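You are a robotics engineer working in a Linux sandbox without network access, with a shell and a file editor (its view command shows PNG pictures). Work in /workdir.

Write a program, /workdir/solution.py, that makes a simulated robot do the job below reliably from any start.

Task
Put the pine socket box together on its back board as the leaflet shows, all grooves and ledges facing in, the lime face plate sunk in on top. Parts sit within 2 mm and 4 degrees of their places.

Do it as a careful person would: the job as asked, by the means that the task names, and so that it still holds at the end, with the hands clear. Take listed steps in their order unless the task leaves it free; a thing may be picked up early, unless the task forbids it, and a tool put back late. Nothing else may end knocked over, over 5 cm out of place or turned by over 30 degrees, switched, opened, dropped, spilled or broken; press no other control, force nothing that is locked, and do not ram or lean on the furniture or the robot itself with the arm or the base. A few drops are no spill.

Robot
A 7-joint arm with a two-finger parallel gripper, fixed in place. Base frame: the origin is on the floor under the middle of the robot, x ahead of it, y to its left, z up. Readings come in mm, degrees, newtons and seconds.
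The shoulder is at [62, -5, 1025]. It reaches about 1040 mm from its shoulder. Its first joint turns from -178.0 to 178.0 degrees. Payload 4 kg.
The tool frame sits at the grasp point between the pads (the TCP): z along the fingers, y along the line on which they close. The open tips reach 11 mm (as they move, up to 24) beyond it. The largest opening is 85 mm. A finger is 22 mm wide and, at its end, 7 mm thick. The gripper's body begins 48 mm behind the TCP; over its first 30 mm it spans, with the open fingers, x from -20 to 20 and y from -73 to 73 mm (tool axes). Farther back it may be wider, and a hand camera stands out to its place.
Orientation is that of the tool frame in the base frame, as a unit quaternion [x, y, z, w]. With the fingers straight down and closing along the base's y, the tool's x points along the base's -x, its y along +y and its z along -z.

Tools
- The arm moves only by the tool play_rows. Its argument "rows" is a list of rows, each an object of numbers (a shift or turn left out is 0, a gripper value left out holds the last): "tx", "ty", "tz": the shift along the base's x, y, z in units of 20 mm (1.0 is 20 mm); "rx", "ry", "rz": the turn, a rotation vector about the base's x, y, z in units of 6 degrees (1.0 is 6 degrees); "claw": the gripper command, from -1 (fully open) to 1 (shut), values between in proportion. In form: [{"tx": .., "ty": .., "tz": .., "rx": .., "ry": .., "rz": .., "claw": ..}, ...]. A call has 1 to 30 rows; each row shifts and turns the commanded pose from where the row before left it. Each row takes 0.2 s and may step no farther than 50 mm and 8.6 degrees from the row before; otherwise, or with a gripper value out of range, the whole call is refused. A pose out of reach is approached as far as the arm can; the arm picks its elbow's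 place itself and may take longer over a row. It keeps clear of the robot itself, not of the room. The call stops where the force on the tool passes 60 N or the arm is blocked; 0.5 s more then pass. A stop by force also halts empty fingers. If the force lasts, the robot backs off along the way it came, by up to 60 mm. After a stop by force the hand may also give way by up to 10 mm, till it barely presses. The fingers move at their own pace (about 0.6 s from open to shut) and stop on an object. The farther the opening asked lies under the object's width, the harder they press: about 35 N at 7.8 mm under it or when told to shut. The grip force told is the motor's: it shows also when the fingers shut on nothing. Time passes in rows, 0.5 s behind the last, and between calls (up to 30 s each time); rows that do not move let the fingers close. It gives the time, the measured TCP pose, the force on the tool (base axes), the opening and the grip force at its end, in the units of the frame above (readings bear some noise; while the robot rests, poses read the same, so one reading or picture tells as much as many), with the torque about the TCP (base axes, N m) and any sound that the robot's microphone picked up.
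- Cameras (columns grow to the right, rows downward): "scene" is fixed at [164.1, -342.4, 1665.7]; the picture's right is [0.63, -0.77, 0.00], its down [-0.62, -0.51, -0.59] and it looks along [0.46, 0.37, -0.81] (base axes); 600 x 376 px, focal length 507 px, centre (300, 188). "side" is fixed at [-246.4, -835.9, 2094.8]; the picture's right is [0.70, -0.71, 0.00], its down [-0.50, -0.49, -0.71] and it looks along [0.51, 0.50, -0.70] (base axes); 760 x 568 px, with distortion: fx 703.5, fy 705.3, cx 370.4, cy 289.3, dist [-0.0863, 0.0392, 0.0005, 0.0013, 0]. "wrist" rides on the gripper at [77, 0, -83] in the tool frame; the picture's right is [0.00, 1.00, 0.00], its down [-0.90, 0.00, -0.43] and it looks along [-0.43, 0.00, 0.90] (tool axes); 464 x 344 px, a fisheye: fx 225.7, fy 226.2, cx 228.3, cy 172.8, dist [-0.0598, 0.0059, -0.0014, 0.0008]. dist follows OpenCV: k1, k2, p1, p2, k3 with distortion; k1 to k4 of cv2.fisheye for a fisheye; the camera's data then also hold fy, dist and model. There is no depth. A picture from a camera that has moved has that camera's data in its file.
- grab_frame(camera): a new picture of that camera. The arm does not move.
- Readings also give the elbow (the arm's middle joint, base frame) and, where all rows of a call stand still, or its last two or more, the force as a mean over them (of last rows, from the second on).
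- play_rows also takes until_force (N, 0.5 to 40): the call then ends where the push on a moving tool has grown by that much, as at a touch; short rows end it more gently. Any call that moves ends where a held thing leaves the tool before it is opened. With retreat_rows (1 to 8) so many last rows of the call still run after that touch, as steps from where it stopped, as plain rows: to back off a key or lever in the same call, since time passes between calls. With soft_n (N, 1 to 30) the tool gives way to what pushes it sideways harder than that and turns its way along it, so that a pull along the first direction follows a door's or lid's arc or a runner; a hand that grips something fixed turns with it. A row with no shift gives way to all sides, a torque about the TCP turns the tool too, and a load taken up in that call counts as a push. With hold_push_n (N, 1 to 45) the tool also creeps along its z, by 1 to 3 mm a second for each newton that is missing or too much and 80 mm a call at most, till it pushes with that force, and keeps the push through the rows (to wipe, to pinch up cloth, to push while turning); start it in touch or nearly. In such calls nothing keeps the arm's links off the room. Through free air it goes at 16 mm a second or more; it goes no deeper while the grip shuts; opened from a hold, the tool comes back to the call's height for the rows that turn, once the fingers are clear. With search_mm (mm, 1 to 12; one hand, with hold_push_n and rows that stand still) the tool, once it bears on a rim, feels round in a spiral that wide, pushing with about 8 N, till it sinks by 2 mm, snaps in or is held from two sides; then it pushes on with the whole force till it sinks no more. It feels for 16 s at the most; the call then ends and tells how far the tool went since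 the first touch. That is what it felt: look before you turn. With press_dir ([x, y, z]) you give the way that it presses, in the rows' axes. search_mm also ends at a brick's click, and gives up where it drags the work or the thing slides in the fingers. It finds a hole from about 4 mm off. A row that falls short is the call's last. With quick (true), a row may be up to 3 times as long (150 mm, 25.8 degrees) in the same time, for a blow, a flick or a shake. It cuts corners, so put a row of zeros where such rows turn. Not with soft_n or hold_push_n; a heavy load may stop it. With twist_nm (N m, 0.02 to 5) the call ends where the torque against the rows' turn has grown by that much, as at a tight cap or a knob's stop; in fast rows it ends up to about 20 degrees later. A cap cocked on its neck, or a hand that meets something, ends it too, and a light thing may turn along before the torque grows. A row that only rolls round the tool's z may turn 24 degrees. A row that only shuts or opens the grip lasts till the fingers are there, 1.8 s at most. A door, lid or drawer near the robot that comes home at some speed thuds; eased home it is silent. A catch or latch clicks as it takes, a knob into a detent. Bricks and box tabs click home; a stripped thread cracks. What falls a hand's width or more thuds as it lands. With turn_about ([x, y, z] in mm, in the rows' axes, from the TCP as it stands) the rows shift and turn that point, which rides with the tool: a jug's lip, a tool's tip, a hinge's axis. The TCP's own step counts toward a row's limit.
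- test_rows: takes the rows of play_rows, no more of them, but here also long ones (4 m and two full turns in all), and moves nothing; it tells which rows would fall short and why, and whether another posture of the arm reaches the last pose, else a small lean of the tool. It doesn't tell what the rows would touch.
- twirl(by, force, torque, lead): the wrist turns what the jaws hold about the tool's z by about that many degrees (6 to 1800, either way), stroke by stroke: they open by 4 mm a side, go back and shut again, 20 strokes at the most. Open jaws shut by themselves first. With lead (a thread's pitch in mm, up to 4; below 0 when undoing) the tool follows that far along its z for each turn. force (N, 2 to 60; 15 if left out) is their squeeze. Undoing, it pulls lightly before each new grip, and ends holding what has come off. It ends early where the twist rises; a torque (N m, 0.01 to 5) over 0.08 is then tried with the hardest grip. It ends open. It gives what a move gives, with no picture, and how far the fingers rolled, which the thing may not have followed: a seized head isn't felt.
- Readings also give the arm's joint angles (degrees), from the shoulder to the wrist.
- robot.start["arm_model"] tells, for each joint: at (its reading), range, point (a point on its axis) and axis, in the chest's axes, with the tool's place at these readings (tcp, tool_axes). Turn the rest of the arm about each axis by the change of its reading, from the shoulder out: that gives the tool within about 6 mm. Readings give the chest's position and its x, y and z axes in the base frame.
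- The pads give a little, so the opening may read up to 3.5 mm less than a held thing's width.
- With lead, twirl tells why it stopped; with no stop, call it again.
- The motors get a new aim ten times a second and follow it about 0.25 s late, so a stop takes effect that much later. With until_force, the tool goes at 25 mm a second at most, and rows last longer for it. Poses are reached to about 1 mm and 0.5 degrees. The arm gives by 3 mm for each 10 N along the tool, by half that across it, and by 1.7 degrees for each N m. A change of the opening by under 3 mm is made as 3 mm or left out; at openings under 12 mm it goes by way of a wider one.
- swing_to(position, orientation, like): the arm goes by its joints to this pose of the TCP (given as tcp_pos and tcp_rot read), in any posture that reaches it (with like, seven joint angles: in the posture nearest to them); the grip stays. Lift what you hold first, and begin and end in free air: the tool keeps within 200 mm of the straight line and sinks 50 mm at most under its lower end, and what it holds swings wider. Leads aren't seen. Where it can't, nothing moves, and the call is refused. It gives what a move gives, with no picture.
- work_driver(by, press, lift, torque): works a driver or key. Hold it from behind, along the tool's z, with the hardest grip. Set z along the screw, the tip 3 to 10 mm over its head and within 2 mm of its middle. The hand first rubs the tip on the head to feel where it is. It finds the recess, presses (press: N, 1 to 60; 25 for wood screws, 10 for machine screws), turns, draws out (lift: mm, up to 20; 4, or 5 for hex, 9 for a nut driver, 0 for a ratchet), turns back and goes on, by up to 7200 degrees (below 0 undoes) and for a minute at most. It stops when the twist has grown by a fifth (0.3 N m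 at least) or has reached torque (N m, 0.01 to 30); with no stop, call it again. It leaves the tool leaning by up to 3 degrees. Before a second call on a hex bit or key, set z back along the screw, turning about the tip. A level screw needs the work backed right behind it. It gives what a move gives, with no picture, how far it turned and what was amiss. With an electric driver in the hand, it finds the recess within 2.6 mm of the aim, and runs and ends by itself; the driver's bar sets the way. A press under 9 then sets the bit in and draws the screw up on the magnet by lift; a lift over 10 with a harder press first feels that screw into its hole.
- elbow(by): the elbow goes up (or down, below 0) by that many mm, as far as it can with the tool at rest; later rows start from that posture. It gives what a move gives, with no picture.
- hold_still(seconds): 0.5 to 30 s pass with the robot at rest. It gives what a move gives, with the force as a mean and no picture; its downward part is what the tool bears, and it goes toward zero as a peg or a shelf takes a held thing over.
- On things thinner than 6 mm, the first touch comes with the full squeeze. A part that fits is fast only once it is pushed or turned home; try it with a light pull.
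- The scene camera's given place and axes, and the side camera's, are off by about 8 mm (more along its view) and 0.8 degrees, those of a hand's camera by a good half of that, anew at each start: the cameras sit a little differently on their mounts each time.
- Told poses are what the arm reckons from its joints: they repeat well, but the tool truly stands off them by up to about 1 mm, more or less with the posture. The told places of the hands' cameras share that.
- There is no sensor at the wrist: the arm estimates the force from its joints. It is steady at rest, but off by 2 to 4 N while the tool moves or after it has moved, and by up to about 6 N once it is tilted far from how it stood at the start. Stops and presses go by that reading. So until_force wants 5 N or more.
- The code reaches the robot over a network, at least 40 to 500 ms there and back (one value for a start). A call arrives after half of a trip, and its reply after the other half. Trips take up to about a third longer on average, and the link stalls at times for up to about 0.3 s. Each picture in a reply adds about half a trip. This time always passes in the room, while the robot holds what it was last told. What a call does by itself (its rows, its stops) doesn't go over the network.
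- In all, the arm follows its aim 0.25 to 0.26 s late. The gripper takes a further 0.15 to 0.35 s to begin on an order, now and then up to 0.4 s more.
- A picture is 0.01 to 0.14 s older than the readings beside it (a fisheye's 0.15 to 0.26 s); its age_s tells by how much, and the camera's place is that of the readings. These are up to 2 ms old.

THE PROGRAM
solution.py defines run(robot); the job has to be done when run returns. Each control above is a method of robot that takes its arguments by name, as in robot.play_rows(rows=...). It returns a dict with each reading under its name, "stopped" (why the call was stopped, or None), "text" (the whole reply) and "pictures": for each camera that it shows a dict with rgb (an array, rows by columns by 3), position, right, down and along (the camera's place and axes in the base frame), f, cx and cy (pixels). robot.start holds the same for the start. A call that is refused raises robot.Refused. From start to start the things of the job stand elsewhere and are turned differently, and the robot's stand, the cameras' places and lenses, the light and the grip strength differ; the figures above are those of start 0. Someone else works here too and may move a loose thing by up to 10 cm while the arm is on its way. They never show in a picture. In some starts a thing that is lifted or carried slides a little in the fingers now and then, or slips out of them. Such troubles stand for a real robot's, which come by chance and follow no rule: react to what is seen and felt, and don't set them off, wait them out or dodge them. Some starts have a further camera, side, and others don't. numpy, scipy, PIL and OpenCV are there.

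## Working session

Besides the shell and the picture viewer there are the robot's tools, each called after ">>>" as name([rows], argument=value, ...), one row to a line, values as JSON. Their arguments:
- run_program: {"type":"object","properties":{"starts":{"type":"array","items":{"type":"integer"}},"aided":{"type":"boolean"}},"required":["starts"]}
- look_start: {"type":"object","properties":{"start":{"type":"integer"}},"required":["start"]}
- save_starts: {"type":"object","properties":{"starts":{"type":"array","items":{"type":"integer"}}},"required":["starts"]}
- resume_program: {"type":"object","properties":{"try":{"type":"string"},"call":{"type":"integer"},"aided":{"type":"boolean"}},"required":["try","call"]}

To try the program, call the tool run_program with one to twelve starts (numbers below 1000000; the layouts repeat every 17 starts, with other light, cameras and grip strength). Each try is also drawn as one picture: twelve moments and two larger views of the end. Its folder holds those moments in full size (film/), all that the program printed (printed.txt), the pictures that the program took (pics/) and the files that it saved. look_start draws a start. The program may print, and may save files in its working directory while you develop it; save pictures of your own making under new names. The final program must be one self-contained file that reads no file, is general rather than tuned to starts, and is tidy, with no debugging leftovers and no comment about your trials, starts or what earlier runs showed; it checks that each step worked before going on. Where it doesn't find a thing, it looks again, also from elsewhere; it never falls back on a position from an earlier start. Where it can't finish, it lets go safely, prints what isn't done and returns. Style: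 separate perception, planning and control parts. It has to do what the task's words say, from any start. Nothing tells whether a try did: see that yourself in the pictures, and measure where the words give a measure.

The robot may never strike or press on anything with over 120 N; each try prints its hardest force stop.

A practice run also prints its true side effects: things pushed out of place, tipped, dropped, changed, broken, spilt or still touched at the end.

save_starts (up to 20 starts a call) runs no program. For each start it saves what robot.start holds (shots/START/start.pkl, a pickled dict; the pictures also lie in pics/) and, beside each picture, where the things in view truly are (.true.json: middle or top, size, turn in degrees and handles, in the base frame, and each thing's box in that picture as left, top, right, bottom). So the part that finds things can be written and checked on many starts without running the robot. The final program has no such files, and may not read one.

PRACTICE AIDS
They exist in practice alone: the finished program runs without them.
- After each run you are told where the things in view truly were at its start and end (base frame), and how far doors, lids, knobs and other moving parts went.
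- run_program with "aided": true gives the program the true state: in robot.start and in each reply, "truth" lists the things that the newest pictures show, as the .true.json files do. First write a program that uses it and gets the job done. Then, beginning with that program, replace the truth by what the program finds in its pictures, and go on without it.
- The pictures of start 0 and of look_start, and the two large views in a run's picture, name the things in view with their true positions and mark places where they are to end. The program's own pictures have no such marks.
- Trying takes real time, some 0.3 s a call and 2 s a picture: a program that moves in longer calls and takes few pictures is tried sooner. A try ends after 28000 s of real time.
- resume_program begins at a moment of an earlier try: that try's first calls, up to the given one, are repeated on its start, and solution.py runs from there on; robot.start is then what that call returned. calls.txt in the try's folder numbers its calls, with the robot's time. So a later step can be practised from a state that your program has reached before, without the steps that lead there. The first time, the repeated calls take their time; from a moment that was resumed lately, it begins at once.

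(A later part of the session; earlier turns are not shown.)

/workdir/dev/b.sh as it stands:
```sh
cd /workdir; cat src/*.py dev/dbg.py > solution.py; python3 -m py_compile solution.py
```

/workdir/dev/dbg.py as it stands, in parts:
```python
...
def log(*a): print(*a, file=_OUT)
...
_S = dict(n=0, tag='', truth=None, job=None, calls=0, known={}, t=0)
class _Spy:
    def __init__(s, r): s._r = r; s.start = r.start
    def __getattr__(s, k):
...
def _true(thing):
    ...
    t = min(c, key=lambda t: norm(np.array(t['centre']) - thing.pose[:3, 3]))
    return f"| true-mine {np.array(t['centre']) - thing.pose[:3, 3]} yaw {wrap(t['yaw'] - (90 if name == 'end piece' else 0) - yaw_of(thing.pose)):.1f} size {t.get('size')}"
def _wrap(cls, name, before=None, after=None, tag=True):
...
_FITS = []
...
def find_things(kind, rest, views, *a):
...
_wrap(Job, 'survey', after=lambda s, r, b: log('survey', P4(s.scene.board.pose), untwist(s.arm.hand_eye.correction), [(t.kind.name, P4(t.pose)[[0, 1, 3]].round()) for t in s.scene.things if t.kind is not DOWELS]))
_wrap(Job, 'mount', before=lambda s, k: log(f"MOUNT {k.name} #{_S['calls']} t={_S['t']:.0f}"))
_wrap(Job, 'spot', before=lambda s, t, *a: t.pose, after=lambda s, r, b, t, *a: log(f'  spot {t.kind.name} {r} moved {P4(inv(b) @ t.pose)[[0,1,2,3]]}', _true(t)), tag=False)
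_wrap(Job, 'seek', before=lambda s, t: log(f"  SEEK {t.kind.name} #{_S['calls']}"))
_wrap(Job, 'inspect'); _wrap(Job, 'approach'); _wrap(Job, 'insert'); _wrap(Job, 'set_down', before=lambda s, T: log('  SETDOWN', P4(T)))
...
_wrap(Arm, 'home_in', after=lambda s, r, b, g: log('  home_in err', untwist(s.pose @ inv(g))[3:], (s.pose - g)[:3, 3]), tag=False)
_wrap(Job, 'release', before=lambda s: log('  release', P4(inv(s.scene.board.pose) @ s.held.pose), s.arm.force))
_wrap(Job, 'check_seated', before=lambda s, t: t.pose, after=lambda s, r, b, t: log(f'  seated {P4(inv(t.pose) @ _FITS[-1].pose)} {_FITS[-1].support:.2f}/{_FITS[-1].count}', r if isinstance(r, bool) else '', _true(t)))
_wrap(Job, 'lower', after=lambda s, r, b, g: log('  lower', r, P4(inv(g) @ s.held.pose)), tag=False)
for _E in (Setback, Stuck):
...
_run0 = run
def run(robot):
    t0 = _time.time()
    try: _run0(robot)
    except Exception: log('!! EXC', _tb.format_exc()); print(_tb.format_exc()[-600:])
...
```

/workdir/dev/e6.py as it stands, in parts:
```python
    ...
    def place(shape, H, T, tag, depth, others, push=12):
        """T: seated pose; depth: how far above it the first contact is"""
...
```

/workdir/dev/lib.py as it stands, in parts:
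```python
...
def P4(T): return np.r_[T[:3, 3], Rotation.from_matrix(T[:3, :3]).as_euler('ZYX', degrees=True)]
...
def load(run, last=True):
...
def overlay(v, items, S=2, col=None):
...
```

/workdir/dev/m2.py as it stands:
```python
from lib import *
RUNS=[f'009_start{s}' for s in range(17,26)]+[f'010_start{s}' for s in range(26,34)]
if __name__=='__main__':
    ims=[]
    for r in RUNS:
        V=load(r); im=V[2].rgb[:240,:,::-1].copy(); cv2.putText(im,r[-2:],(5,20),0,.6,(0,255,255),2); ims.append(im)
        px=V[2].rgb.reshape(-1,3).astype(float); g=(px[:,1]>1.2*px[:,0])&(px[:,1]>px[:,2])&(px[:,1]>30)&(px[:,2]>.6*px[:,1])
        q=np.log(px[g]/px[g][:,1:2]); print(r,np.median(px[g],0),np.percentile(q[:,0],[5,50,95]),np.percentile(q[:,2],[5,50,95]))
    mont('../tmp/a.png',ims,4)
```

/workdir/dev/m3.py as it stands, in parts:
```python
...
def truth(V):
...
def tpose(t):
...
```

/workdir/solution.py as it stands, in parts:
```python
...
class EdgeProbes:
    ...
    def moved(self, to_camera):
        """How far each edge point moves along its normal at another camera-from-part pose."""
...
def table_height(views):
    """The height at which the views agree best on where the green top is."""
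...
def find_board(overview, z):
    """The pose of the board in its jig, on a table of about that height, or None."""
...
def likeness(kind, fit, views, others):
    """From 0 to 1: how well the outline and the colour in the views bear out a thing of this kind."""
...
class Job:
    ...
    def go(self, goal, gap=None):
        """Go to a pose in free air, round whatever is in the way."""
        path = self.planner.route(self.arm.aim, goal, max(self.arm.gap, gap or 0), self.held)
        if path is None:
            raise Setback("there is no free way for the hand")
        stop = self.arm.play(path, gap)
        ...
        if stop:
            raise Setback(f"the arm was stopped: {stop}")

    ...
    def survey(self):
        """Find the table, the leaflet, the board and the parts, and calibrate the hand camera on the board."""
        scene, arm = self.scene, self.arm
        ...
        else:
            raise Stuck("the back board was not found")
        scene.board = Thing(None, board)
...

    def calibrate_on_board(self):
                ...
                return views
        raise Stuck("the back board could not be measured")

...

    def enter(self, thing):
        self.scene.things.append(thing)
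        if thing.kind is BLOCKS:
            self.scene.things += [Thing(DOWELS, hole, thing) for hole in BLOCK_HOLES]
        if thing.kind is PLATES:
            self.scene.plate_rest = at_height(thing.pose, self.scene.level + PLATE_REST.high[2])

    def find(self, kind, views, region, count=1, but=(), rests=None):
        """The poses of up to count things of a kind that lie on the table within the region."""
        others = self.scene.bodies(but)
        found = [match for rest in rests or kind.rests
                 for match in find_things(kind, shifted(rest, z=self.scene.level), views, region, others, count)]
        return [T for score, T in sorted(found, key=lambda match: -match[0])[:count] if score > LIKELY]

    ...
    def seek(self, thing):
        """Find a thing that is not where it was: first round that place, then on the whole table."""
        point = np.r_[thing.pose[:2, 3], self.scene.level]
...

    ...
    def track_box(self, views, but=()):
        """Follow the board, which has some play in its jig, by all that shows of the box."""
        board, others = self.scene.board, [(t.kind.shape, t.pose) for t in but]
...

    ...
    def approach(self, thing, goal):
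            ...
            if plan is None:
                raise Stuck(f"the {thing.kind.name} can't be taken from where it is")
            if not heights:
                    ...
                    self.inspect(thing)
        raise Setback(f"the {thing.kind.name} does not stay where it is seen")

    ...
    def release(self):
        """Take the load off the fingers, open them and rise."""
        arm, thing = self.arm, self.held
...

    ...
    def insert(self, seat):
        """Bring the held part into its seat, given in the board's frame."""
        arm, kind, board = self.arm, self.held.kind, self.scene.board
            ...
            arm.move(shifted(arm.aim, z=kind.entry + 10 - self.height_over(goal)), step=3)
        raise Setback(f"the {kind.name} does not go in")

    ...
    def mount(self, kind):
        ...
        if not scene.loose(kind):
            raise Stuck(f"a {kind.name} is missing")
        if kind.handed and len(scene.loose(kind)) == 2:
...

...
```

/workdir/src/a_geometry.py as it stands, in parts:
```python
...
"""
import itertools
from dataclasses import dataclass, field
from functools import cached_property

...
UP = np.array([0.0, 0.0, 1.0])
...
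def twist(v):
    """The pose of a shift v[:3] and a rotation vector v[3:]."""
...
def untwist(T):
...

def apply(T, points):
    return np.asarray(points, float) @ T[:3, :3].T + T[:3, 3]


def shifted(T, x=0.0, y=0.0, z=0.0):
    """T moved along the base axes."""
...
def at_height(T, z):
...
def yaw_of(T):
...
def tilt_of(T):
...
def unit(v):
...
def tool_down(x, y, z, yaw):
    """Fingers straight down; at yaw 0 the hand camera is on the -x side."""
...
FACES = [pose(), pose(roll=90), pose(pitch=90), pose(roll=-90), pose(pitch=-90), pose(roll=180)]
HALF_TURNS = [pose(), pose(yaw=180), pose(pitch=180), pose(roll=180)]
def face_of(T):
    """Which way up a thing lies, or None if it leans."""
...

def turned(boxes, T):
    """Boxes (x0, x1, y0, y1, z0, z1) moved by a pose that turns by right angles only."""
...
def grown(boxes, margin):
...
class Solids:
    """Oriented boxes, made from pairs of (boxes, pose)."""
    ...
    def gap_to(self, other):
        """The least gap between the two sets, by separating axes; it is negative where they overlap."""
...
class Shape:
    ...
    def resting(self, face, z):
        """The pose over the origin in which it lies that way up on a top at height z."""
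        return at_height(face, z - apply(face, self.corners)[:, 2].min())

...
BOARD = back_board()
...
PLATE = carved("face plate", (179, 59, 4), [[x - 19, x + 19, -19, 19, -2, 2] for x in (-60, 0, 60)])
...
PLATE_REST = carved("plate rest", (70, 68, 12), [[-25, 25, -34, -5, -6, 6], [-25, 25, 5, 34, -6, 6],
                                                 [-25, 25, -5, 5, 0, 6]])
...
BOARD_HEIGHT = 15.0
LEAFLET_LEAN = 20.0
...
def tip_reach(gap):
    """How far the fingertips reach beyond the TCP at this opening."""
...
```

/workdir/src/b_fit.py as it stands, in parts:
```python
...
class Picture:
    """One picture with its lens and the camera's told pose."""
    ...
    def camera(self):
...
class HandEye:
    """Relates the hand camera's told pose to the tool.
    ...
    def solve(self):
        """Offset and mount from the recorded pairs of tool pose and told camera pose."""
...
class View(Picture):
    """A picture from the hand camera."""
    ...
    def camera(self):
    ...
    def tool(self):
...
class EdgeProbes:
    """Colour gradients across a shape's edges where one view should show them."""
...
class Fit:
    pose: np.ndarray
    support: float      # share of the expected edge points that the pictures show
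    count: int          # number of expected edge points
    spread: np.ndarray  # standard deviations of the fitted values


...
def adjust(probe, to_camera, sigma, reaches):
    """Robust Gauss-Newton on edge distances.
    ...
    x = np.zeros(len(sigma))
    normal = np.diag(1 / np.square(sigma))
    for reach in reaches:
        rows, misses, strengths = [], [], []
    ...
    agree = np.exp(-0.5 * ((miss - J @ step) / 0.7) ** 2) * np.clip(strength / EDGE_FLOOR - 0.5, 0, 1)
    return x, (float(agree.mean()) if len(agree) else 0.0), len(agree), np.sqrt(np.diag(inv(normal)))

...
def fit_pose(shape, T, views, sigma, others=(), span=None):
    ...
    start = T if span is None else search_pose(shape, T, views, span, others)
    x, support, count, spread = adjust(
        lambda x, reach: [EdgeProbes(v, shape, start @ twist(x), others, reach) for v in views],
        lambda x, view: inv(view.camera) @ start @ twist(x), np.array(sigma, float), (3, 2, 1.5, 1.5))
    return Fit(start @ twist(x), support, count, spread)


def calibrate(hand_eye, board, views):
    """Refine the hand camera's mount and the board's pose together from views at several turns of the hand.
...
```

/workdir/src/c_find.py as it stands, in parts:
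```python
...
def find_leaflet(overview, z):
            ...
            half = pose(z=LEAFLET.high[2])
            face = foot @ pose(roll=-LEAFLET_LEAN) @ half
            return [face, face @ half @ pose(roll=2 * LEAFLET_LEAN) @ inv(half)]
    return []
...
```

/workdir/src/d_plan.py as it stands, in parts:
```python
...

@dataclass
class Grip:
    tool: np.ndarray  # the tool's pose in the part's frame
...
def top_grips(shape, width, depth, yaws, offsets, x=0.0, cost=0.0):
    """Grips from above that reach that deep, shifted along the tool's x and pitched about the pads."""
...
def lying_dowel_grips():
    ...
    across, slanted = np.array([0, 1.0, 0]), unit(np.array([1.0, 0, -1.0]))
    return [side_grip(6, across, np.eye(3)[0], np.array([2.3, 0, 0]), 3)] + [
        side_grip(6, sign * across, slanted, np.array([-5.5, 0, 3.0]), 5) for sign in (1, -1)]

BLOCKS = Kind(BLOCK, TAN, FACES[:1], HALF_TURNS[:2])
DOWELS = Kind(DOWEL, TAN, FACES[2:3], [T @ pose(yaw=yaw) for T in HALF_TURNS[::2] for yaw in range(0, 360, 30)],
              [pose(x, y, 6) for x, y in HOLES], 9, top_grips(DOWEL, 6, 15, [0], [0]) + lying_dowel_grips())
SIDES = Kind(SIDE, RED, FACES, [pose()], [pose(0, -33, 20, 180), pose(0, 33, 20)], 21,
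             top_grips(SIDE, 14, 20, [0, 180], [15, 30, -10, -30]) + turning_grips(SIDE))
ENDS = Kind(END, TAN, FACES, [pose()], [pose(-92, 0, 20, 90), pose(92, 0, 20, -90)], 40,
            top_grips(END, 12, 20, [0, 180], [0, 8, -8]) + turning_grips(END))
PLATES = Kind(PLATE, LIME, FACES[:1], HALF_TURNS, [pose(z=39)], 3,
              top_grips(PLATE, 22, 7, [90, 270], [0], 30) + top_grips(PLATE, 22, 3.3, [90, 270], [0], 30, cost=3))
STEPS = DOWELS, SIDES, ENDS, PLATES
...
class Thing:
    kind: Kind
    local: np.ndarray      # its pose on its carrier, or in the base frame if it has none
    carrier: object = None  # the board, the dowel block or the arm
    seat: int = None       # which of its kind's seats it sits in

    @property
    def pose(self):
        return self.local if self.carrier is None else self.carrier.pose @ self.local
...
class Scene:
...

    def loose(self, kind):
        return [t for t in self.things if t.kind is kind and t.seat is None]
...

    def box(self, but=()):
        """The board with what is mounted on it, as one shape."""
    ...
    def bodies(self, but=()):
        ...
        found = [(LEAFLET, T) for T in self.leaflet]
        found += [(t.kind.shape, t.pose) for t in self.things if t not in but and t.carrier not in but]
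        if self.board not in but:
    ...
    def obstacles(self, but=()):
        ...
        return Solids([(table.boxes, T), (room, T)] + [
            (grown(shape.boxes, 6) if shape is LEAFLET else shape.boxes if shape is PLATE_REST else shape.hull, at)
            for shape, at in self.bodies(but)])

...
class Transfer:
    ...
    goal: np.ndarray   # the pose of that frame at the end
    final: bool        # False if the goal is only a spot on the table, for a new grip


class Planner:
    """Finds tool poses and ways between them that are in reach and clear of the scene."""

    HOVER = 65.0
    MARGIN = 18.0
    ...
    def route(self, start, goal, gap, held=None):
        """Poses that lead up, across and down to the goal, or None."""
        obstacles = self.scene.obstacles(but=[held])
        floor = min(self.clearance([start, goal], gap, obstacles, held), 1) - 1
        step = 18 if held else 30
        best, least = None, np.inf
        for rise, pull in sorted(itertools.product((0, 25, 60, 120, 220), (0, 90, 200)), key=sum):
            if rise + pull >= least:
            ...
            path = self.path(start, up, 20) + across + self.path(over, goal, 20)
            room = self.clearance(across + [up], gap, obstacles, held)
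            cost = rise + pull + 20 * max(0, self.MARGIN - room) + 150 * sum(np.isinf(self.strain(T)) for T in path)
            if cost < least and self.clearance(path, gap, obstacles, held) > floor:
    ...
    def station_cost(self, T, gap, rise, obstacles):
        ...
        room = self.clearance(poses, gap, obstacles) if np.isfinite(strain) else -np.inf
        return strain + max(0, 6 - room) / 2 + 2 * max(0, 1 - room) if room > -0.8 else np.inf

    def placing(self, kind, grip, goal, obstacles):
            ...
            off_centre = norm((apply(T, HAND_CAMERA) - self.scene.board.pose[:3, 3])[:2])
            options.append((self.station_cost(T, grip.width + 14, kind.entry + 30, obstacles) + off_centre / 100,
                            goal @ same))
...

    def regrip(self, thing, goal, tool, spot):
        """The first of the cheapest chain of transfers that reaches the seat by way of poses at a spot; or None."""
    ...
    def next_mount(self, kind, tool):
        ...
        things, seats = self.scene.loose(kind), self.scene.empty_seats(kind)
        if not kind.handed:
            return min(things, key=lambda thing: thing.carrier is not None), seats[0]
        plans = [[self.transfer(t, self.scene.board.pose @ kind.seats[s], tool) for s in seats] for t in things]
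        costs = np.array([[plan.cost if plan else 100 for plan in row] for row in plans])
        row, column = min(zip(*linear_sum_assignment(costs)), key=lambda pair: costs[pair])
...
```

```bash
cd /workdir/dev && cat > m11.py <<'EOF'
from m3 import *
from multiprocessing import Pool
def one(r):
    V=load(r); h=V[0].hand_eye; h.pairs=[(v.read,v.told) for v in V]; TT=truth(V)
    b=[tpose(t) for t in TT if t['name']=='back board'][0]
    f=calibrate(h,b,V[10:])
    tb=find_table(V,740); cs=apply(tb[1],tb[0].corners)[:,:2]
    L=find_leaflet(Overview(V,cs.min(0)-30,cs.max(0)+30),740)
    lt=[t for t in TT if 'leaflet' in t['name']][0]; foot=pose(*lt['centre'][:2],740,lt['yaw'])@pose(y=-95); half=pose(z=141); F=pose(roll=-20)@half
    c=apply(F,[(-210,0,-141),(210,0,-141),(210,0,141),(-210,0,141)])
    sh=Shape('l',[[0,1,0,1,-5,-4]],*along_segments([(c[0],c[1]),(c[1],c[2]),(c[3],c[0])],6))
    g=fit_pose(sh,L[0]@inv(F),V,(5,5,.1,.02,.02,2),span=(8,6,0,0,0,1.5))
    if r[-2:] in('29','32','28','22'):
        vs=clearest(V,LEAFLET,L[0],(),12); vs=[vs[0],V[12],V[13]]
        cv2.imwrite(f'../tmp/l{r[-2:]}.png',np.hstack([overlay(v,[(sh,g.pose)],1) for v in vs]))
    return f"{r} {P4(inv(foot)@L[0]@inv(F))[[0,1,3]]} {P4(inv(foot)@g.pose)[[0,1,3]]} {g.support:.2f}/{g.count} {lt['centre'][1]}"
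if __name__=='__main__':
  with Pool(2) as p:
    for o in p.imap(one,RUNS): print(o)
EOF
python3 m11.py
```

```text
009_start17 [-1.05 -0.35 -0.  ] [-1.93 -1.16  0.14] 0.69/944 335.0
009_start18 [ 1. -2. -0.] [-2.75 -0.78  0.12] 0.61/1052 335.0
009_start19 [ 1.  0. -0.] [-1.2   0.65 -0.06] 0.77/816 385.0
009_start20 [-2.42  0.6  -0.  ] [-2.6   1.01 -0.21] 0.69/779 487.0
009_start21 [-3.19 -3.52  1.  ] [-1.67 -4.77  0.41] 0.66/911 374.0
009_start22 [ 4.96  0.2  -0.  ] [-2.89  1.38 -0.47] 0.70/862 341.0
009_start23 [-3.61  3.05 -1.  ] [ 0.91  2.56 -0.39] 0.75/1071 228.0
009_start24 [-5.68 -0.26  0.  ] [-2.99  0.24 -0.12] 0.67/1102 275.0
009_start25 [ 3.  0. -0.] [ 2.56 -0.39  0.09] 0.66/1201 233.0
010_start26 [-4.49  2.09 -0.  ] [-0.17  1.38  0.36] 0.75/1003 284.0
010_start27 [-5.64  1.08 -1.  ] [ 0.64  0.18 -0.61] 0.70/760 428.0
010_start28 [ 4.38 -1.91  0.  ] [ 6.39 -1.28  0.14] 0.55/1140 289.0
010_start29 [ 2.33 -0.61 -0.  ] [ 1.61 -0.63  0.48] 0.64/1208 229.0
010_start30 [2.04 2.83 1.  ] [0.02 1.51 0.42] 0.72/980 284.0
010_start31 [ 1.  0. -0.] [ 0.03  1.42 -0.18] 0.72/970 385.0
010_start32 [ 5.7  -0.84 -0.  ] [ 2.19 -0.99 -0.54] 0.63/1210 231.0
010_start33 [-1.3  -0.18 -0.  ] [-2.8   0.02 -0.01] 0.71/938 335.0
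```

```bash
cd /workdir && grep -h "seated" runs/01[1-3]*/log.txt | cut -c1-150 | awk 'NR%3==0' | head -20; python3 - <<'EOF'
p='src/b_fit.py'; s=open(p).read()
old=s[s.index('def calibrate('):]
new='''def calibrate(hand_eye, board, views, height_known):
    """Refine the hand camera's mount and the board's pose together from views at several turns of the hand.

    The board is first fitted in each view alone; how these fits differ gives a first value of the camera's shift.
    """
    hand_eye.solve()
    sigma = np.array([20, 20, 0.02 if height_known else 20, 0.02, 0.02, 5, 5, 5, 3, 0.8, 0.8, 0.8])
    fits = [fit_pose(BOARD, board, [view], (6, 6, 6, 1, 1, 2), span=(16, 16, 8, 0, 0, 2)) for view in views]
    weights = np.repeat([fit.support ** 6 for fit in fits], 3)
    design = np.vstack([np.c_[np.eye(3), -view.camera[:3, :3]] for view in views]) * weights[:, None]
    seen = np.concatenate([(fit.pose - board)[:3, 3] for fit in fits]) * weights
    shifts = np.linalg.solve(design.T @ design + np.diag(1 / np.square(sigma[[0, 1, 2, 6, 7, 8]])), design.T @ seen)
    board = shifted(board, *shifts[:3]) @ pose(yaw=np.median([yaw_of(inv(board) @ fit.pose) for fit in fits]))
    before = hand_eye.correction @ pose(*shifts[3:])

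    def probe(x, reach):
        hand_eye.correction = before @ twist(x[6:])
        return [EdgeProbes(v, BOARD, board @ twist(x[:6]), (), reach) for v in views]

    x, support, count = adjust(
        probe, lambda x, view: inv(view.uncorrected @ before @ twist(x[6:])) @ board @ twist(x[:6]),
        sigma, (6, 4, 3, 2, 2, 1.5, 1.5))
    hand_eye.correction = before @ twist(x[6:])
    return Fit(board @ twist(x[:6]), support, count)
'''
s=s.replace(old,new)
s=s.replace("    spread: np.ndarray  # standard deviations of the fitted values\n","")
s=s.replace("    normal = np.diag(1 / np.square(sigma))\n    for reach","    for reach")
s=s.replace("len(agree), np.sqrt(np.diag(inv(normal)))","len(agree)")
s=s.replace("x, support, count, spread = adjust(","x, support, count = adjust(").replace("support, count, spread)","support, count)")
s=s.replace('''    support: float      # share of the expected edge points that the pictures show
    count: int          # number''','''    support: float  # share of the expected edge points that the pictures show
    count: int      # number''')
open(p,'w').write(s)

p='src/c_find.py'; s=open(p).read()
s=s.replace('''            face = foot @ pose(roll=-LEAFLET_LEAN) @ half
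''','''            face = fit_pose(LEAFLET, foot @ pose(roll=-LEAFLET_LEAN) @ half, overview.views,
                            (5, 3, 0.3, 0.02, 0.02, 0.02), span=(8, 0, 0, 0, 0, 0)).pose
''')
open(p,'w').write(s)

p='src/d_plan.py'; s=open(p).read()
s=s.replace('''            (grown(shape.boxes, 6) if shape is LEAFLET else shape.boxes if shape is PLATE_REST else shape.hull, at)
            for shape, at in self.bodies(but)])''','''            (shape.boxes if shape is PLATE_REST else shape.hull, at) for shape, at in self.bodies(but)])''')
s=s.replace('''        return strain + max(0, 6 - room) / 2 + 2 * max(0, 1 - room) if room > -0.8 else np.inf
''','''        if room < -0.8:
            return np.inf
        if room < 9 and self.scene.leaflet:
            strain += max(0, 9 - self.clearance(poses, gap, Solids([(LEAFLET.hull, at) for at in self.scene.leaflet])))
        return strain + max(0, 6 - room) / 2 + 2 * max(0, 1 - room)
''')
s=s.replace("self.station_cost(T, grip.width + 14, kind.entry + 30, obstacles)","self.station_cost(T, grip.width + LET_GO, kind.entry + 30, obstacles)")
s=s.replace('''@dataclass
class Grip:''','''LET_GO = 10.0  # how far the fingers open to let go of a part


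@dataclass
class Grip:''')
s=s.replace('''    final: bool        # False if the goal is only a spot on the table, for a new grip
''','''    final: bool        # False if the goal is only a spot on the table, for a new grip

    def before(self, distance):
        """The tool's pose that far before the pick, on a way that runs down along the faces to be gripped."""
        closing = (self.thing.pose @ self.same @ self.grip.tool)[:3, 1]
        return shifted(self.pick, *(distance * unit(UP - closing * closing[2])))
''')
s=s.replace('''    def box(self, but=()):''','''    def covered(self, thing):
        """Whether a part of a later step is mounted on or in this one."""
        later = [(t.kind.shape.hull, t.pose) for t in self.mounted() if STEPS.index(t.kind) > STEPS.index(thing.kind)]
        return bool(later) and Solids([(thing.kind.shape.hull, thing.pose)]).gap_to(Solids(later)) < -1

    def box(self, but=()):''')
s=s.replace('''        obstacles = self.scene.obstacles(but=[held])
        floor = min(self.clearance([start, goal], gap, obstacles, held), 1) - 1
''','''        obstacles = self.scene.obstacles(but=[held])
        table, top = self.scene.table
        unseen = Solids([(table.boxes, shifted(top, z=30 if norm((goal - start)[:2, 3]) > 40 else -20))])
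        floor = min(self.clearance([start, goal], gap, obstacles, held), 1) - 1
''')
s=s.replace('''            room = self.clearance(across + [up], gap, obstacles, held)
''','''            room = min(self.clearance(across + [up], gap, solids, held) for solids in (obstacles, unseen))
''')
s=s.replace('''        """Poses that lead up, across and down to the goal, or None."""''','''        """Poses that lead up, across and down to the goal, or None.

        Longer ways keep high enough for any part that may have been moved unseen.
        """''')
s=s.replace('''    def regrip(self, thing''','''    def parking(self, thing):
        """A free pose on the table for the held thing, the same way up as it is held; or None."""
        obstacles = self.scene.obstacles(but=[thing])
        level = thing.kind.shape.resting(shifted(thing.pose, *-thing.pose[:3, 3]), 0)
        for spot, yaw in itertools.product(itertools.islice(self.free_spots(thing), 5), (0, 45, -45, 90, -90, 180)):
            T = pose(*spot, yaw) @ level
            if (np.isfinite(self.station_cost(T @ inv(thing.local), 45, self.HOVER, obstacles))
                    and Solids([(thing.kind.shape.hull, shifted(T, z=5))]).gap_to(obstacles) > 4):
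                return T
        return None

    def regrip(self, thing''')
s=s.replace('''        if not kind.handed:
            return min(things, key=lambda thing: thing.carrier is not None), seats[0]
''','''        if not kind.handed:
            return min(things, key=lambda thing: thing.carrier is not None), seats[0]
        things = [thing for thing in things if self.scene.on_box(thing)] or things
''')
s=s.replace('''    def covered(self, thing):''','''    def on_box(self, thing):
        """Whether a loose thing lies on the board, where it is in the way."""
        over_board = Solids([(BOARD.hull + [0, 0, 0, 0, 0, 60], self.board.pose)])
        return Solids([(thing.kind.shape.hull, thing.pose)]).gap_to(over_board) < 0

    def covered(self, thing):''')
s=s.replace("top_grips(PLATE, 22, 3.3,","top_grips(PLATE, 22, 3.6,")
s=s.replace("np.array([2.3, 0, 0]), 3)","np.array([2.6, 0, 0]), 3)").replace("np.array([-5.5, 0, 3.0]), 5)","np.array([-5.2, 0, 3.0]), 5)")
open(p,'w').write(s)
EOF
cat > src/e_arm.py <<'EOF'


# ======================================================================
# Control: the arm
# ======================================================================

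class Setback(Exception):
    """A step went wrong; it can be tried again."""


class Stuck(Exception):
    """The job can't be finished."""


class Arm:
    """Moves the tool. Its aim is the pose at which the tool should come to rest after the last order."""

    def __init__(self, robot, planner):
        self.robot, self.planner = robot, planner
        self.reading = robot.start
        self.aim, self.rests = self.pose, 0
        self.hand_eye = HandEye()
        self.hand_eye.pairs.append((self.pose, Picture(robot.start["pictures"]["wrist"]).told))
        self.hand_eye.solve()

    @property
    def pose(self):
        T = pose(*self.reading["tcp_pos"])
        T[:3, :3] = Rotation.from_quat(self.reading["tcp_rot"]).as_matrix()
        return T

    @property
    def gap(self):
        return self.reading["finger_gap"]

    def rest(self, seconds):
        """Let the tool settle in free air. What it misses its aim by is averaged over the rests at one place."""
        self.reading = self.robot.hold_still(seconds=seconds)
        self.rests = min(self.rests + 1, 4)
        self.aim = between(self.aim, self.pose, 1 / self.rests)

    def view(self):
        """A picture from the hand camera."""
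        self.rest(1.0)
        view = View(self.robot.grab_frame(camera="wrist")["pictures"]["wrist"], self.hand_eye, self.gap)
        self.hand_eye.pairs.append((self.pose, view.told))
        return view

    def play(self, path, gap=None, **options):
        """Run through the poses of a path. Returns why the arm stopped early, or None."""
        for first in range(0, len(path), 30):
            poses = [self.aim] + path[first:first + 30]
            steps = [np.r_[(b - a)[:3, 3] / 20, untwist(b @ inv(a))[3:] / 6] for a, b in zip(poses, poses[1:])]
            rows = [dict(zip(("tx", "ty", "tz", "rx", "ry", "rz"), map(float, step))) for step in steps]
            if gap is not None:
                rows[0]["claw"] = float(np.clip(1 - gap / 42.5, -1, 1))
            self.reading = self.robot.play_rows(rows=rows, **options)
            self.aim = poses[-1]
            if norm(np.sum(steps, 0)) > 3:
                self.rests = 0
            stop = self.reading["stopped"] or ("out of reach" if "out of reach" in self.reading["text"] else None)
            if stop and "on the row's line" in stop:
                line = [between(a, b, t) for a, b in zip(poses, poses[1:]) for t in np.linspace(0, 1, 12)]
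                self.aim = min(line, key=lambda T: norm(untwist(inv(T) @ self.pose)))
            elif stop or "hold_push_n" in options:
                self.aim, self.rests = self.pose, 0
            if stop:
                return stop
        return None

    def move(self, goal, step=20.0, **options):
        """Go straight to the goal."""
        return self.play(self.planner.path(self.aim, goal, step), **options)

    def rise(self, height, step=8.0):
        return self.move(self.planner.pulled_in(shifted(self.aim, z=height)), step)

    def home_in(self, goal):
        """Come down to a goal in free air, with a rest just before it."""
        self.move(shifted(goal, z=1.5), step=3.0)
        self.rest(0.5)
        self.move(goal)

    def grip(self, gap):
        self.play([self.aim], gap)

    def centre_wrist(self, height):
        """Open the hand, rise to that height and turn the last joint to the middle of its range."""
        self.move(at_height(self.aim, height), gap=85)
        start, turn = self.aim, -self.reading["joint angles"][6]
        count = int(abs(turn) / 8) + 1
        self.play([start @ pose(yaw=-turn * (k + 1) / count) for k in range(count)])
EOF
python3 - <<'EOF'
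p='/workdir/src/a_geometry.py'; s=open(p).read()
s=s.replace('''def apply(T, points):''','''def between(a, b, share):
    """The pose that share of the way from a to b."""
    return a @ twist(share * untwist(inv(a) @ b))


def apply(T, points):''')
open(p,'w').write(s)
EOF
grep -h -o "stopped in row [0-9]*: the force.*" runs/014*/printed.txt runs/014*/calls.txt 2>/dev/null | head -2; grep -rh -o "commanded pose now lies[^\"']*" runs/00[1-8]*/*.txt | sort | uniq -c | head
```

```text
  seated [ 0.64 -0.82 -0.35 -0.02  0.45 -0.33] 0.75/88  | true-mine [ 0.23 -0.01  0.02] yaw 59.3 size [6.0, 6.0, 30.0]
  seated [ 0.12  0.37  0.16 -0.14  0.03  0.3 ] 0.88/617  | true-mine [-0.06 -0.37 -0.04] yaw 0.1 size [220.0, 14.0, 40.0]
  seated [ 1.78 -1.81  0.33  0.22  0.21  2.14] 0.50/777  | true-mine [-8.49  1.64  0.58] yaw 179.9 size [179.0, 59.0, 4.0]
  seated [ 0.61 -0.33 -0.28 -0.02  0.61 -1.12] 0.86/44  | true-mine [ 0.04  0.14 -1.22] yaw -0.1 size [6.0, 6.0, 30.0]
  seated [ 0.85  0.16 -0.45  0.02  0.66  0.88] 0.81/44  | true-mine [ 0.15 -0.19  1.68] yaw 156.9 size [6.0, 6.0, 30.0]
  seated [-0.84 -0.48  0.    0.   -0.63  0.12] 0.56/44  | true-mine [0.03 0.09 0.93] yaw 60.1 size [6.0, 6.0, 30.0]
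  seated [-0.13 -0.29 -0.22 -0.53 -0.82 -0.58] 0.88/221  | true-mine [ 0.23 -0.46  0.95] yaw -0.4 size [12.0, 61.0, 40.0]
  seated [ 0.82  0.32 -0.44  0.01  0.24  0.49] 0.86/44  | true-mine [-0.46 -0.19  1.64] yaw -179.0 size [6.0, 6.0, 30.0]
  seated [-0.01 -0.22  0.15  0.04 -1.29 -1.52] 0.84/45  | true-mine [ 0.17 -0.21  0.86] yaw 89.7 size [6.0, 6.0, 30.0]
  seated [-0.12  0.37 -0.47 -0.03 -0.75  0.99] 0.81/44  | true-mine [0.82 0.18 1.83] yaw -29.2 size [6.0, 6.0, 30.0]
     22 commanded pose now lies on the row
```

```bash
cd /workdir && cat > src/f_job.py <<'EOF'


# ======================================================================
# Control: looking round
# ======================================================================

LIKELY = 0.5
SURVEY_HEIGHT = 1060.0
SURVEY_ARCS = ((520, 15, (44, 22, 0, -22, -44)), (580, 10, (-60, -35, -10, 10, 35, 60)))
CALIBRATION_LOOKS = (((40, -20, 170), 90), ((-20, -50, 190), 135), ((-60, 0, 150), 180),
                     ((20, 50, 155), 180), ((40, 20, 155), 270), ((-30, 40, 190), 240))
SWEEPS = ((-40, 0), (-130, 70), (0, -70))
KIT = {BLOCKS: 1, PLATES: 1, SIDES: 2, ENDS: 2}


class Scout:
    """Takes the hand and its camera about, and keeps the scene up to date."""

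    def __init__(self, robot):
        self.scene = Scene()
        self.planner = Planner(robot.start, self.scene)
        self.arm = Arm(robot, self.planner)
        self.held, self.grip = None, None

    # ---- going and looking

    def check_grip(self):
        if self.held and self.arm.gap < self.grip.width - 4:
            raise Setback(f"the {self.held.kind.name} has left the fingers")

    def go(self, goal, gap=None):
        """Go to a pose in free air, round whatever is in the way."""
        path = self.planner.route(self.arm.aim, goal, max(self.arm.gap, gap or 0), self.held)
        if path is None:
            raise Setback("there is no free way for the hand")
        stop = self.arm.play(path, gap)
        self.check_grip()
        if stop and (stop != "out of reach" or norm(untwist(inv(goal) @ self.arm.pose)) > 15):
            raise Setback(f"the arm was stopped: {stop}")

    def look(self, points, offset, yaw=None):
        """A list of one view of the points from about that offset; empty if there is no room for the hand."""
        yaw = yaw_of(self.arm.aim) if yaw is None else yaw
        T = self.planner.viewpoint(np.reshape(points, (-1, 3)), np.array(offset), yaw, self.arm.gap)
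        if T is None:
            return []
        self.go(T)
        return [self.arm.view()]

    def sweep(self, aside):
        """Views of the whole table, from points shifted that far from its middle line."""
        table, T = self.scene.table
        stations = apply(T, [(0, y, 0) for y in np.linspace(-1, 1, 5) * (table.high[1] - 110)])
        if norm(stations[0] - self.arm.aim[:3, 3]) > norm(stations[-1] - self.arm.aim[:3, 3]):
            stations = stations[::-1]
        return [view for point in stations for view in self.look(point, (*aside, 290), 180)]

    # ---- the first survey

    def survey(self):
        """Find the table, the leaflet, the board and the parts, and calibrate the hand camera on the board."""
        scene, arm = self.scene, self.arm
        arm.centre_wrist(SURVEY_HEIGHT)
        views = []
        for radius, pitch, bearings in SURVEY_ARCS:
            for bearing in bearings:
                arm.move(pose(*self.planner.base, 0, bearing) @ tool_down(radius, 0, SURVEY_HEIGHT, 180)
                         @ pose(pitch=pitch), step=40)
                views.append(arm.view())
            arm.hand_eye.solve()
            scene.table = find_table(views, table_height(views))
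            board = scene.table and find_board(Overview(views, *scene.region), scene.level)
            if board is not None:
                break
        else:
            raise Stuck("the back board was not found")
        scene.board = Thing(None, board)
        scene.leaflet = find_leaflet(Overview(views, *scene.region), scene.level)
        views += self.calibrate_on_board()
        scene.table = find_table(views, scene.board.pose[2, 3] - BOARD_HEIGHT)
        scene.leaflet = find_leaflet(Overview(views, *scene.region), scene.level) or scene.leaflet
        self.take_stock(views)

    def calibrate_on_board(self):
        board, views = self.scene.board, []
        for lift in (0, 25):
            for offset, yaw in CALIBRATION_LOOKS:
                views += self.look(board.pose[:3, 3], offset + lift * UP, yaw)
            fit = calibrate(self.arm.hand_eye, board.pose, views, False)
            board.put(fit.pose)
            if fit.support > 0.75:
                board.put(calibrate(self.arm.hand_eye, at_height(fit.pose, self.feel_board()), views, True).pose)
                return views
        raise Stuck("the back board could not be measured")

    def feel_board(self):
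        """The height of the board's face, felt with the shut fingers."""
        arm, (x, y, z) = self.arm, self.scene.board.pose[:3, 3]
        touch = tool_down(x, y, z + tip_reach(0), 180)
        self.go(shifted(touch, z=60), gap=0)
        arm.move(shifted(touch, z=8), step=6, until_force=10)
        if arm.move(shifted(touch, z=-9), step=1, until_force=6) and abs(arm.pose[2, 3] - touch[2, 3]) < 4:
            z = arm.pose[2, 3] - tip_reach(0)
        arm.rise(50)
        arm.grip(85)
        return z

    def take_stock(self, views):
        """Find every part that is not yet known, looking from further places while some are missing."""
        def missing(kind):
            return KIT[kind] - sum(thing.kind is kind for thing in self.scene.things)

        for aside in SWEEPS:
            views = views + self.sweep(aside)
            for kind in filter(missing, KIT):
                for score, T in self.find(kind, kind.faces[0], views, self.scene.region, missing(kind)):
                    if score > LIKELY:
                        self.scene.enter(Thing(kind, T))
            if not any(map(missing, KIT)):
                return
            views = []

    # ---- finding things again

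    def find(self, kind, face, views, region, count=1, but=()):
        """(likeness, pose) of up to count things of a kind that lie that way up on the table within the region."""
        rest = self.scene.resting(kind, face)
        return find_things(kind, rest, views, region, self.scene.bodies(but), count)[:count]

    def spot(self, thing, views, radius):
        """Look for a loose thing in the views, round where it was and the same way up. Returns whether it is there."""
        kind, middle, face = thing.kind, thing.pose[:2, 3], face_of(thing.pose)
        score, T = best_fit(kind, thing.pose, views, self.scene.bodies(but=[thing]), span=3.0)
        if face is not None and thing.pose[2, 3] < self.scene.resting(kind, face)[2, 3] + 2:
            radius += kind.shape.high.max()
            for rival, at in self.find(kind, face, views, (middle - radius, middle + radius), but=[thing]):
                if rival > score + 0.03:
                    score, T = rival, nearest_alike(at, thing.pose)
        if score > LIKELY:
            thing.put(T)
        return score > LIKELY

    def seek(self, thing):
        """Find a thing that is not where it was: first round that place, then on the whole table."""
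        kind, point = thing.kind, np.r_[thing.pose[:2, 3], self.scene.level]
        thing.put(shifted(thing.pose, z=-200))
        thing.lost = True
        self.arm.grip(85)
        views = [view for offset in ((-70, 70, 210), (-70, -70, 210), (50, 0, 210)) for view in self.look(point, offset)]
        region = point[:2] - 200, point[:2] + 200
        for aside in (*SWEEPS, None):
            faces = kind.faces + FACES[:1] * (kind is DOWELS)
            matches = [(score + 0.04 * (face is FACES[0]), T) for face in faces
                       for score, T in self.find(kind, face, views, region, but=[thing])]
            score, T = max(matches, key=lambda match: match[0], default=(0, None))
            if score > LIKELY + 0.1:
                thing.lost = False
                return thing.put(T)
            if aside:
                views, region = self.sweep(aside), self.scene.region
        raise Stuck(f"the {kind.name} was not found again")

    def inspect(self, thing):
        """Look at a part from both of its sides, to tell which way its grooves and ledge face."""
        kind = thing.kind
        for _ in range(3):
            ends = apply(thing.pose, kind.shape.corners)
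            across = unit(np.cross(UP, thing.pose[:3, np.argmin(abs(thing.pose[2, :2]) - [0.5, 0])]))
            views = [view for side in (1, -1) for view in self.look(ends, 80 * side * across + 165 * UP)]
            if self.spot(thing, views, 30):
                return thing.put(best_fit(kind, thing.pose, views, self.scene.bodies([thing]), HALF_TURNS[1:], 2.0)[1])
            self.seek(thing)

    def track_box(self, views, but=()):
        """Follow the board, which has some play in its jig, by all that shows of the box."""
        board, others = self.scene.board, [(t.kind.shape, t.pose) for t in but]
        fit = fit_pose(self.scene.box(but), board.pose, views, (1, 1, 0.3, 0.05, 0.05, 1), others)
        if fit.support > LIKELY:
            board.put(at_height(fit.pose, board.pose[2, 3]))

    def in_seat(self, thing, views):
        """Whether the views show a mounted part in its seat and the right way round, and its pose in them."""
        kind, others = thing.kind, self.scene.bodies(but=[thing])
        matches = []
        for turn, span, lead in ((pose(), None, 0.0), (pose(), (4, 4, 6, 0, 0, 0), 0.1),
                                 (pose(yaw=180), None, 0.05))[:2 + kind.handed]:
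            fit = fit_pose(kind.shape, thing.pose @ turn, views, (1.5,) * 6, others, span)
            matches.append((likeness(kind, fit, views, others) - lead, fit.pose))
        score, T = max(matches, key=lambda match: match[0])
        off = untwist(inv(thing.pose) @ T)
        return bool(score > 0.4 and norm(off[:3]) < 2 and norm(off[3:]) < 4), T

    def check(self, thing, views=()):
        """Check a mounted part. If further views don't show it in its seat either, it counts as loose again."""
        views, points = list(views), apply(thing.pose, thing.kind.shape.corners)
        inward = self.scene.board.pose[:3, 3] - thing.pose[:3, 3]
        for offsets in (((-50, 0, 160),), ((-70, 60, 130), (40, -50, 150))):
            if views and thing.kind is DOWELS and self.in_seat(thing, views)[0]:
                return
            views += [view for offset in offsets for view in self.look(points, 0.8 * inward + offset, 180)]
            self.track_box(views, but=[thing])
            seated, T = self.in_seat(thing, views)
            if seated:
                return
        thing.put(T)
        thing.lost = True


# ======================================================================
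# Control: handling the parts
# ======================================================================

PROBES = ((0, 0), (0, 0.7), (0, -0.7), (0.7, 0), (-0.7, 0), (0.6, 1.1), (-0.6, -1.1), (-1.1, 0.6), (1.1, -0.6))


class Job(Scout):
    """Mounts the parts one by one, checks each and recovers from setbacks."""

    # ---- taking and letting go

    def measure_hold(self, view):
        """Find how the held part sits between the pads; it may have slid in their plane."""
        thing = self.held
        self.check_grip()
        closing = np.round(abs(thing.local[1, :3]))
        sigma = np.r_[np.where(closing, 0.5, 1.5), np.where(closing, 2, 0.7)]
        others = self.scene.bodies(but=[thing])
        fits = [fit_pose(thing.kind.shape, view.tool @ thing.local, [view], sigma, others, span)
                for span in (None, np.r_[9 * (1 - closing), 9 * closing])]
        fit = fits[1] if fits[1].support > fits[0].support + 0.08 else fits[0]
        if fit.support > 0.4 and thing.kind is not DOWELS:
            thing.put(inv(view.tool) @ fit.pose, self.arm)

    def approach(self, thing, goal):
        """Bring the open fingers just over a part, following it if it has been moved. Returns the transfer."""
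        landmark = thing.carrier or thing
        distances = [Planner.HOVER, 28]
        for _ in range(10):
            plan = self.planner.toward(thing, goal, self.arm.aim)
            if plan is None:
                raise Stuck(f"the {thing.kind.name} can't be taken from where it is")
            if not distances:
                return plan
            before = landmark.pose
            self.go(plan.before(distances.pop(0)), plan.grip.opening)
            if not self.spot(landmark, [self.arm.view()], 30):
                self.seek(landmark)
            if norm(untwist(inv(before) @ landmark.pose)[:5 if landmark.kind is DOWELS else 6]) > 8:
                distances = [Planner.HOVER, 28]
                if thing.kind.handed:
                    self.inspect(thing)
        raise Setback(f"the {thing.kind.name} does not stay where it is seen")

    def pick(self, plan):
        arm, thing, name = self.arm, plan.thing, plan.thing.kind.name
        self.go(plan.before(28), plan.grip.opening)
        if arm.move(plan.before(4), step=5, until_force=8):
            raise Setback(f"the fingers met something on their way to the {name}")
        arm.home_in(plan.pick)
        arm.grip(0)
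        if abs(arm.gap - plan.grip.width) > 3:
            arm.grip(plan.grip.opening)
            raise Setback(f"the fingers missed the {name}")
        hold = inv(plan.grip.tool)
        hold[[0, 2], 3] = (inv(arm.pose) @ thing.pose)[[0, 2], 3]
        self.held, self.grip = thing, plan.grip
        thing.put(hold, arm)
        for step in (3, 7):
            arm.rise(14, step)
            self.check_grip()
        self.measure_hold(arm.view())

    def release(self):
        """Take the load off the fingers, open them and rise."""
        arm, thing = self.arm, self.held
        arm.move(at_height(arm.aim, arm.pose[2, 3] + 0.3))
        thing.put(thing.pose)
        self.held = None
        arm.grip(arm.gap + LET_GO)
        arm.rise(30)

    def tool_for(self, goal, height=0.0):
        """The tool's pose that has the held part that high over the goal."""
        return shifted(goal @ inv(self.held.local), z=height)

    def height_over(self, goal):
        return self.held.pose[2, 3] - goal[2, 3]

    def lower(self, goal, force=6):
        """Lower the held part till it bears on something. Returns how high over the goal it is then."""
        drop = self.height_over(goal) + 7
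        self.arm.move(shifted(self.arm.aim, z=-drop), step=max(1.5, drop / 28), until_force=force)
        self.check_grip()
        return self.height_over(goal)

    def set_down(self, goal):
        for height in (25, 8):
            self.go(self.tool_for(goal, height))
            self.measure_hold(self.arm.view())
        self.arm.move(self.tool_for(goal, 6))
        self.lower(goal)
        self.release()

    # ---- putting a part in

    def enter_dowel(self, goal, attempt):
        """Lower the dowel; if it meets the board's face, feel round for the hole."""
        arm = self.arm
        arm.home_in(self.tool_for(goal, DOWELS.entry + 4))
        if self.lower(goal) < 1.5:
            return True
        stop = arm.play([arm.aim] * 2, hold_push_n=10, search_mm=4 + 3 * min(attempt, 2), press_dir=[0, 0, -1])
        self.check_grip()
        return bool(stop and "sank" in stop) and self.height_over(goal) < DOWELS.entry - 3

    def enter_straight(self, goal, attempt):
        """Lower a side or an end; where it meets a rim, lift it and try a little aside."""
        arm, entry = self.arm, self.held.kind.entry
        for x, y in np.array(PROBES) * (1 + attempt / 2):
            arm.home_in(self.tool_for(goal @ pose(x, y), entry + 3))
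            height = self.lower(goal)
            if 3 < height < entry - 4:
                height = self.lower(goal, force=14)
            if height < entry / 2:
                return True
            arm.rise(entry + 5 - height, step=3)
            self.check_grip()
        return False

    def enter_tilted(self, goal, attempt):
        """Work the plate into its recess."""
        arm = self.arm
        stages = [self.tool_for(goal @ T) for T in corner_first(PLATE)]
        arm.move(shifted(stages[0], z=3), step=3)
        arm.home_in(stages[0])
        arm.play([between(a, b, t) for a, b in zip(stages, stages[1:]) for t in (1 / 3, 2 / 3, 1, 1)], until_force=10)
        self.check_grip()
        return self.lower(goal) < 1.3 + 0.5 * attempt and tilt_of(self.held.pose) < 1.5

    def insert(self, seat):
        """Bring the held part into its seat, given in the board's frame."""
        kind, board = self.held.kind, self.scene.board
        enter = {DOWELS: self.enter_dowel, PLATES: self.enter_tilted}.get(kind, self.enter_straight)
        for attempt in range(4):
            for height in (25, 9):
                self.go(self.tool_for(board.pose @ seat, kind.entry + height))
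                view = self.arm.view()
                self.measure_hold(view)
                self.track_box([view], but=[self.held])
            goal = board.pose @ seat
            if enter(goal, attempt):
                return
            self.arm.rise(kind.entry + 12 - self.height_over(goal), step=3)
        raise Setback(f"the {kind.name} does not go in")

    # ---- the steps of the job

    def mount(self, kind):
        """Take one part of a kind to its seat, with new grips on the way if need be, and check it there."""
        scene = self.scene
        if not scene.loose(kind):
            self.take_stock([])
        if not scene.loose(kind):
            raise Stuck(f"a {kind.name} is missing")
        for thing in scene.loose(kind):
            if thing.lost:
                self.seek(thing)
            if kind.handed and not thing.inspected:
                self.inspect(thing)
                thing.inspected = True
        thing, seat = self.planner.next_mount(kind, self.arm.aim)
        for _ in range(6):
            plan = self.approach(thing, scene.board.pose @ kind.seats[seat])
            local = inv(scene.board.pose) @ plan.goal
            self.pick(plan)
            if plan.final:
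                self.insert(local)
                self.release()
                thing.put(kind.seats[seat], scene.board, seat)
                self.go(self.planner.pulled_in(shifted(self.arm.aim, z=35)))
                return self.check(thing, [self.arm.view()])
            self.set_down(plan.goal)
        raise Setback(f"the {kind.name} could not be turned for its seat")

    def free_hand(self):
        """After a setback: put down what is still held, and rise clear."""
        arm, thing = self.arm, self.held
        if thing and arm.gap > self.grip.width - 4:
            arm.rise(35, step=4)
            goal = self.planner.parking(thing)
            if goal is not None:
                self.set_down(goal)
            else:
                self.lower(thing.kind.shape.resting(thing.pose, self.scene.level))
                self.release()
        elif thing:
            thing.put(thing.pose)
            thing.lost, thing.inspected, self.held = True, False, None
        arm.rise(max(self.scene.level + 130 - arm.pose[2, 3], 5), step=6)

    def assemble(self):
        self.survey()
        scene, shaken = self.scene, False
        for _ in range(30):
            try:
                if shaken:
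                    self.free_hand()
                    shaken = False
                kind = next(filter(scene.empty_seats, STEPS), None)
                if kind is None:
                    return self.go(self.planner.pulled_in(shifted(self.arm.aim, z=60)))
                self.mount(kind)
            except Setback as trouble:
                print(f"Trying again: {trouble}.")
                shaken = True
        raise Stuck("there were too many setbacks")

    def give_up(self):
        if self.scene.board is not None:
            for _ in range(3):
                with suppress(Setback):
                    return self.free_hand()
        self.arm.grip(85)


def run(robot):
    job = Job(robot)
    try:
        job.assemble()
    except (Stuck, Setback, robot.Refused) as trouble:
        job.give_up()
        left = [f"{len(job.scene.empty_seats(kind))} x {kind.name}" for kind in STEPS if job.scene.empty_seats(kind)]
        print(f"Not finished: {trouble}. Not mounted: {', '.join(left) or 'nothing'}.")
EOF
python3 - <<'EOF'
p='/workdir/src/a_geometry.py'; s=open(p).read()
s=s.replace("import itertools\n","import itertools\nfrom contextlib import suppress\n")
s=s.replace('''def turned(boxes, T):''','''def nearest_alike(T, other):
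    """Of the half turns of a box at T, the one that is turned least from the other pose."""
    return min((T @ turn for turn in HALF_TURNS), key=lambda option: norm(untwist(inv(other) @ option)[3:]))


def turned(boxes, T):''')
s=s.replace('''        """The pose over the origin in which it lies that way up on a top at height z."""
        return at_height(face, z - apply(face, self.corners)[:, 2].min())''','''        """The pose face, raised or lowered till the shape touches a top at height z."""
        return shifted(face, z=z - apply(face, self.corners)[:, 2].min())''')
open(p,'w').write(s)
p='/workdir/src/d_plan.py'; s=open(p).read()
s=s.replace('''    local: np.ndarray      # its pose on its carrier, or in the base frame if it has none
    carrier: object = None  # the board, the dowel block or the arm
    seat: int = None       # which of its kind's seats it sits in
''','''    local: np.ndarray        # its pose on its carrier, or in the base frame if it has none
    carrier: object = None   # the board, the dowel block or the arm
    seat: int = None         # which of its kind's seats it sits in
    lost: bool = False       # whether it has to be looked for
    inspected: bool = False  # whether it is known which way it faces
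''')
s=s.replace('''    def loose(self, kind):''','''    def enter(self, thing):
        """Add a thing that was found at the start, with what goes with it."""
        self.things.append(thing)
        if thing.kind is BLOCKS:
            self.things += [Thing(DOWELS, hole, thing) for hole in BLOCK_HOLES]
        if thing.kind is PLATES:
            self.plate_rest = PLATE_REST.resting(thing.pose, self.level)

    def resting(self, kind, face):
        """The pose over the origin in which a thing lies that way up on the table, or the plate on its rest."""
        return kind.shape.resting(face, self.level + (PLATE_REST.size[2] if kind is PLATES else 0))

    def loose(self, kind):''')
s=s.replace("        found += [(t.kind.shape, t.pose) for t in self.things if t not in but and t.carrier not in but]",
"        found += [(t.kind.shape, t.pose) for t in self.things if not (t.lost or t in but or t.carrier in but)]")
open(p,'w').write(s)
p='/workdir/src/f_job.py'; s=open(p).read()
s=s.replace("        thing.put(shifted(thing.pose, z=-200))\n","")
open(p,'w').write(s)
p='/workdir/dev/dbg.py'; s=open(p).read()
s=s.replace("_wrap(Job, 'lower', after=lambda s, r, b, g: log('  lower', r,","_wrap(Job, 'lower', after=lambda s, r, b, g, **k: log('  lower', round(r, 1),")
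a=s.index("_wrap(Job, 'check_seated'"); b=s.index("\n",a)
s=s[:a]+"""_wrap(Job, 'check', after=lambda s, r, b, t, *a: t.lost and log('!! UNSEATED', t.kind.name))
_wrap(Job, 'in_seat', before=lambda s, t, v: len(_FITS), after=lambda s, r, b, t, v: log(f'  seated {r[0]} v{v[-1].n} {untwist(inv(t.pose) @ r[1])}', ' '.join(f'{f.support:.2f}/{f.count}' for f in _FITS[b:]), _true(t)), tag=False)
_wrap(Job, 'free_hand', before=lambda s: log(f"  RECOVER #{_S['calls']} held {s.held and s.held.kind.name} gap {s.arm.gap}", s.held and P4(inv(s.scene.board.pose) @ s.held.pose)))
_wrap(Job, 'feel_board', before=lambda s: s.scene.board.pose[2, 3], after=lambda s, r, b: log(f'  FELT {r:.2f} seen {b:.2f}'))"""+s[b:]
s=s.replace("s.arm.force)","np.array(s.arm.reading['wrist_force']))")
s=s.replace("_wrap(Job, 'mount', before=lambda s, k: log(f\"MOUNT {k.name} #{_S['calls']} t={_S['t']:.0f}\"))","_wrap(Job, 'mount', before=lambda s, k: log(f\"MOUNT {k.name} #{_S['calls']} t={_S['t']:.0f} q={np.round(s.arm.reading['joint angles'])}\"))")
s=s.replace("_wrap(Job, 'seek', before=lambda s, t: log(f\"  SEEK {t.kind.name} #{_S['calls']}\"))","_wrap(Job, 'seek', before=lambda s, t: log(f\"  SEEK {t.kind.name} #{_S['calls']} v{_S['n']}\"), after=lambda s, r, b, t: log('  FOUND', P4(t.pose), _true(t)))")
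s=s.replace("s._r = r; s.start = r.start","s._r = r; s.start = r.start; s.Refused = r.Refused")
s=s.replace("try: _run0(robot)","try: _run0(robot)")
s=s.replace("size {t.get('size')}\"","tilt {t.get('tilt')}\"")
open(p,'w').write(s)
EOF
sh dev/b.sh; python3 -m pyflakes solution.py 2>/dev/null | head
```

```text
(no output)
```

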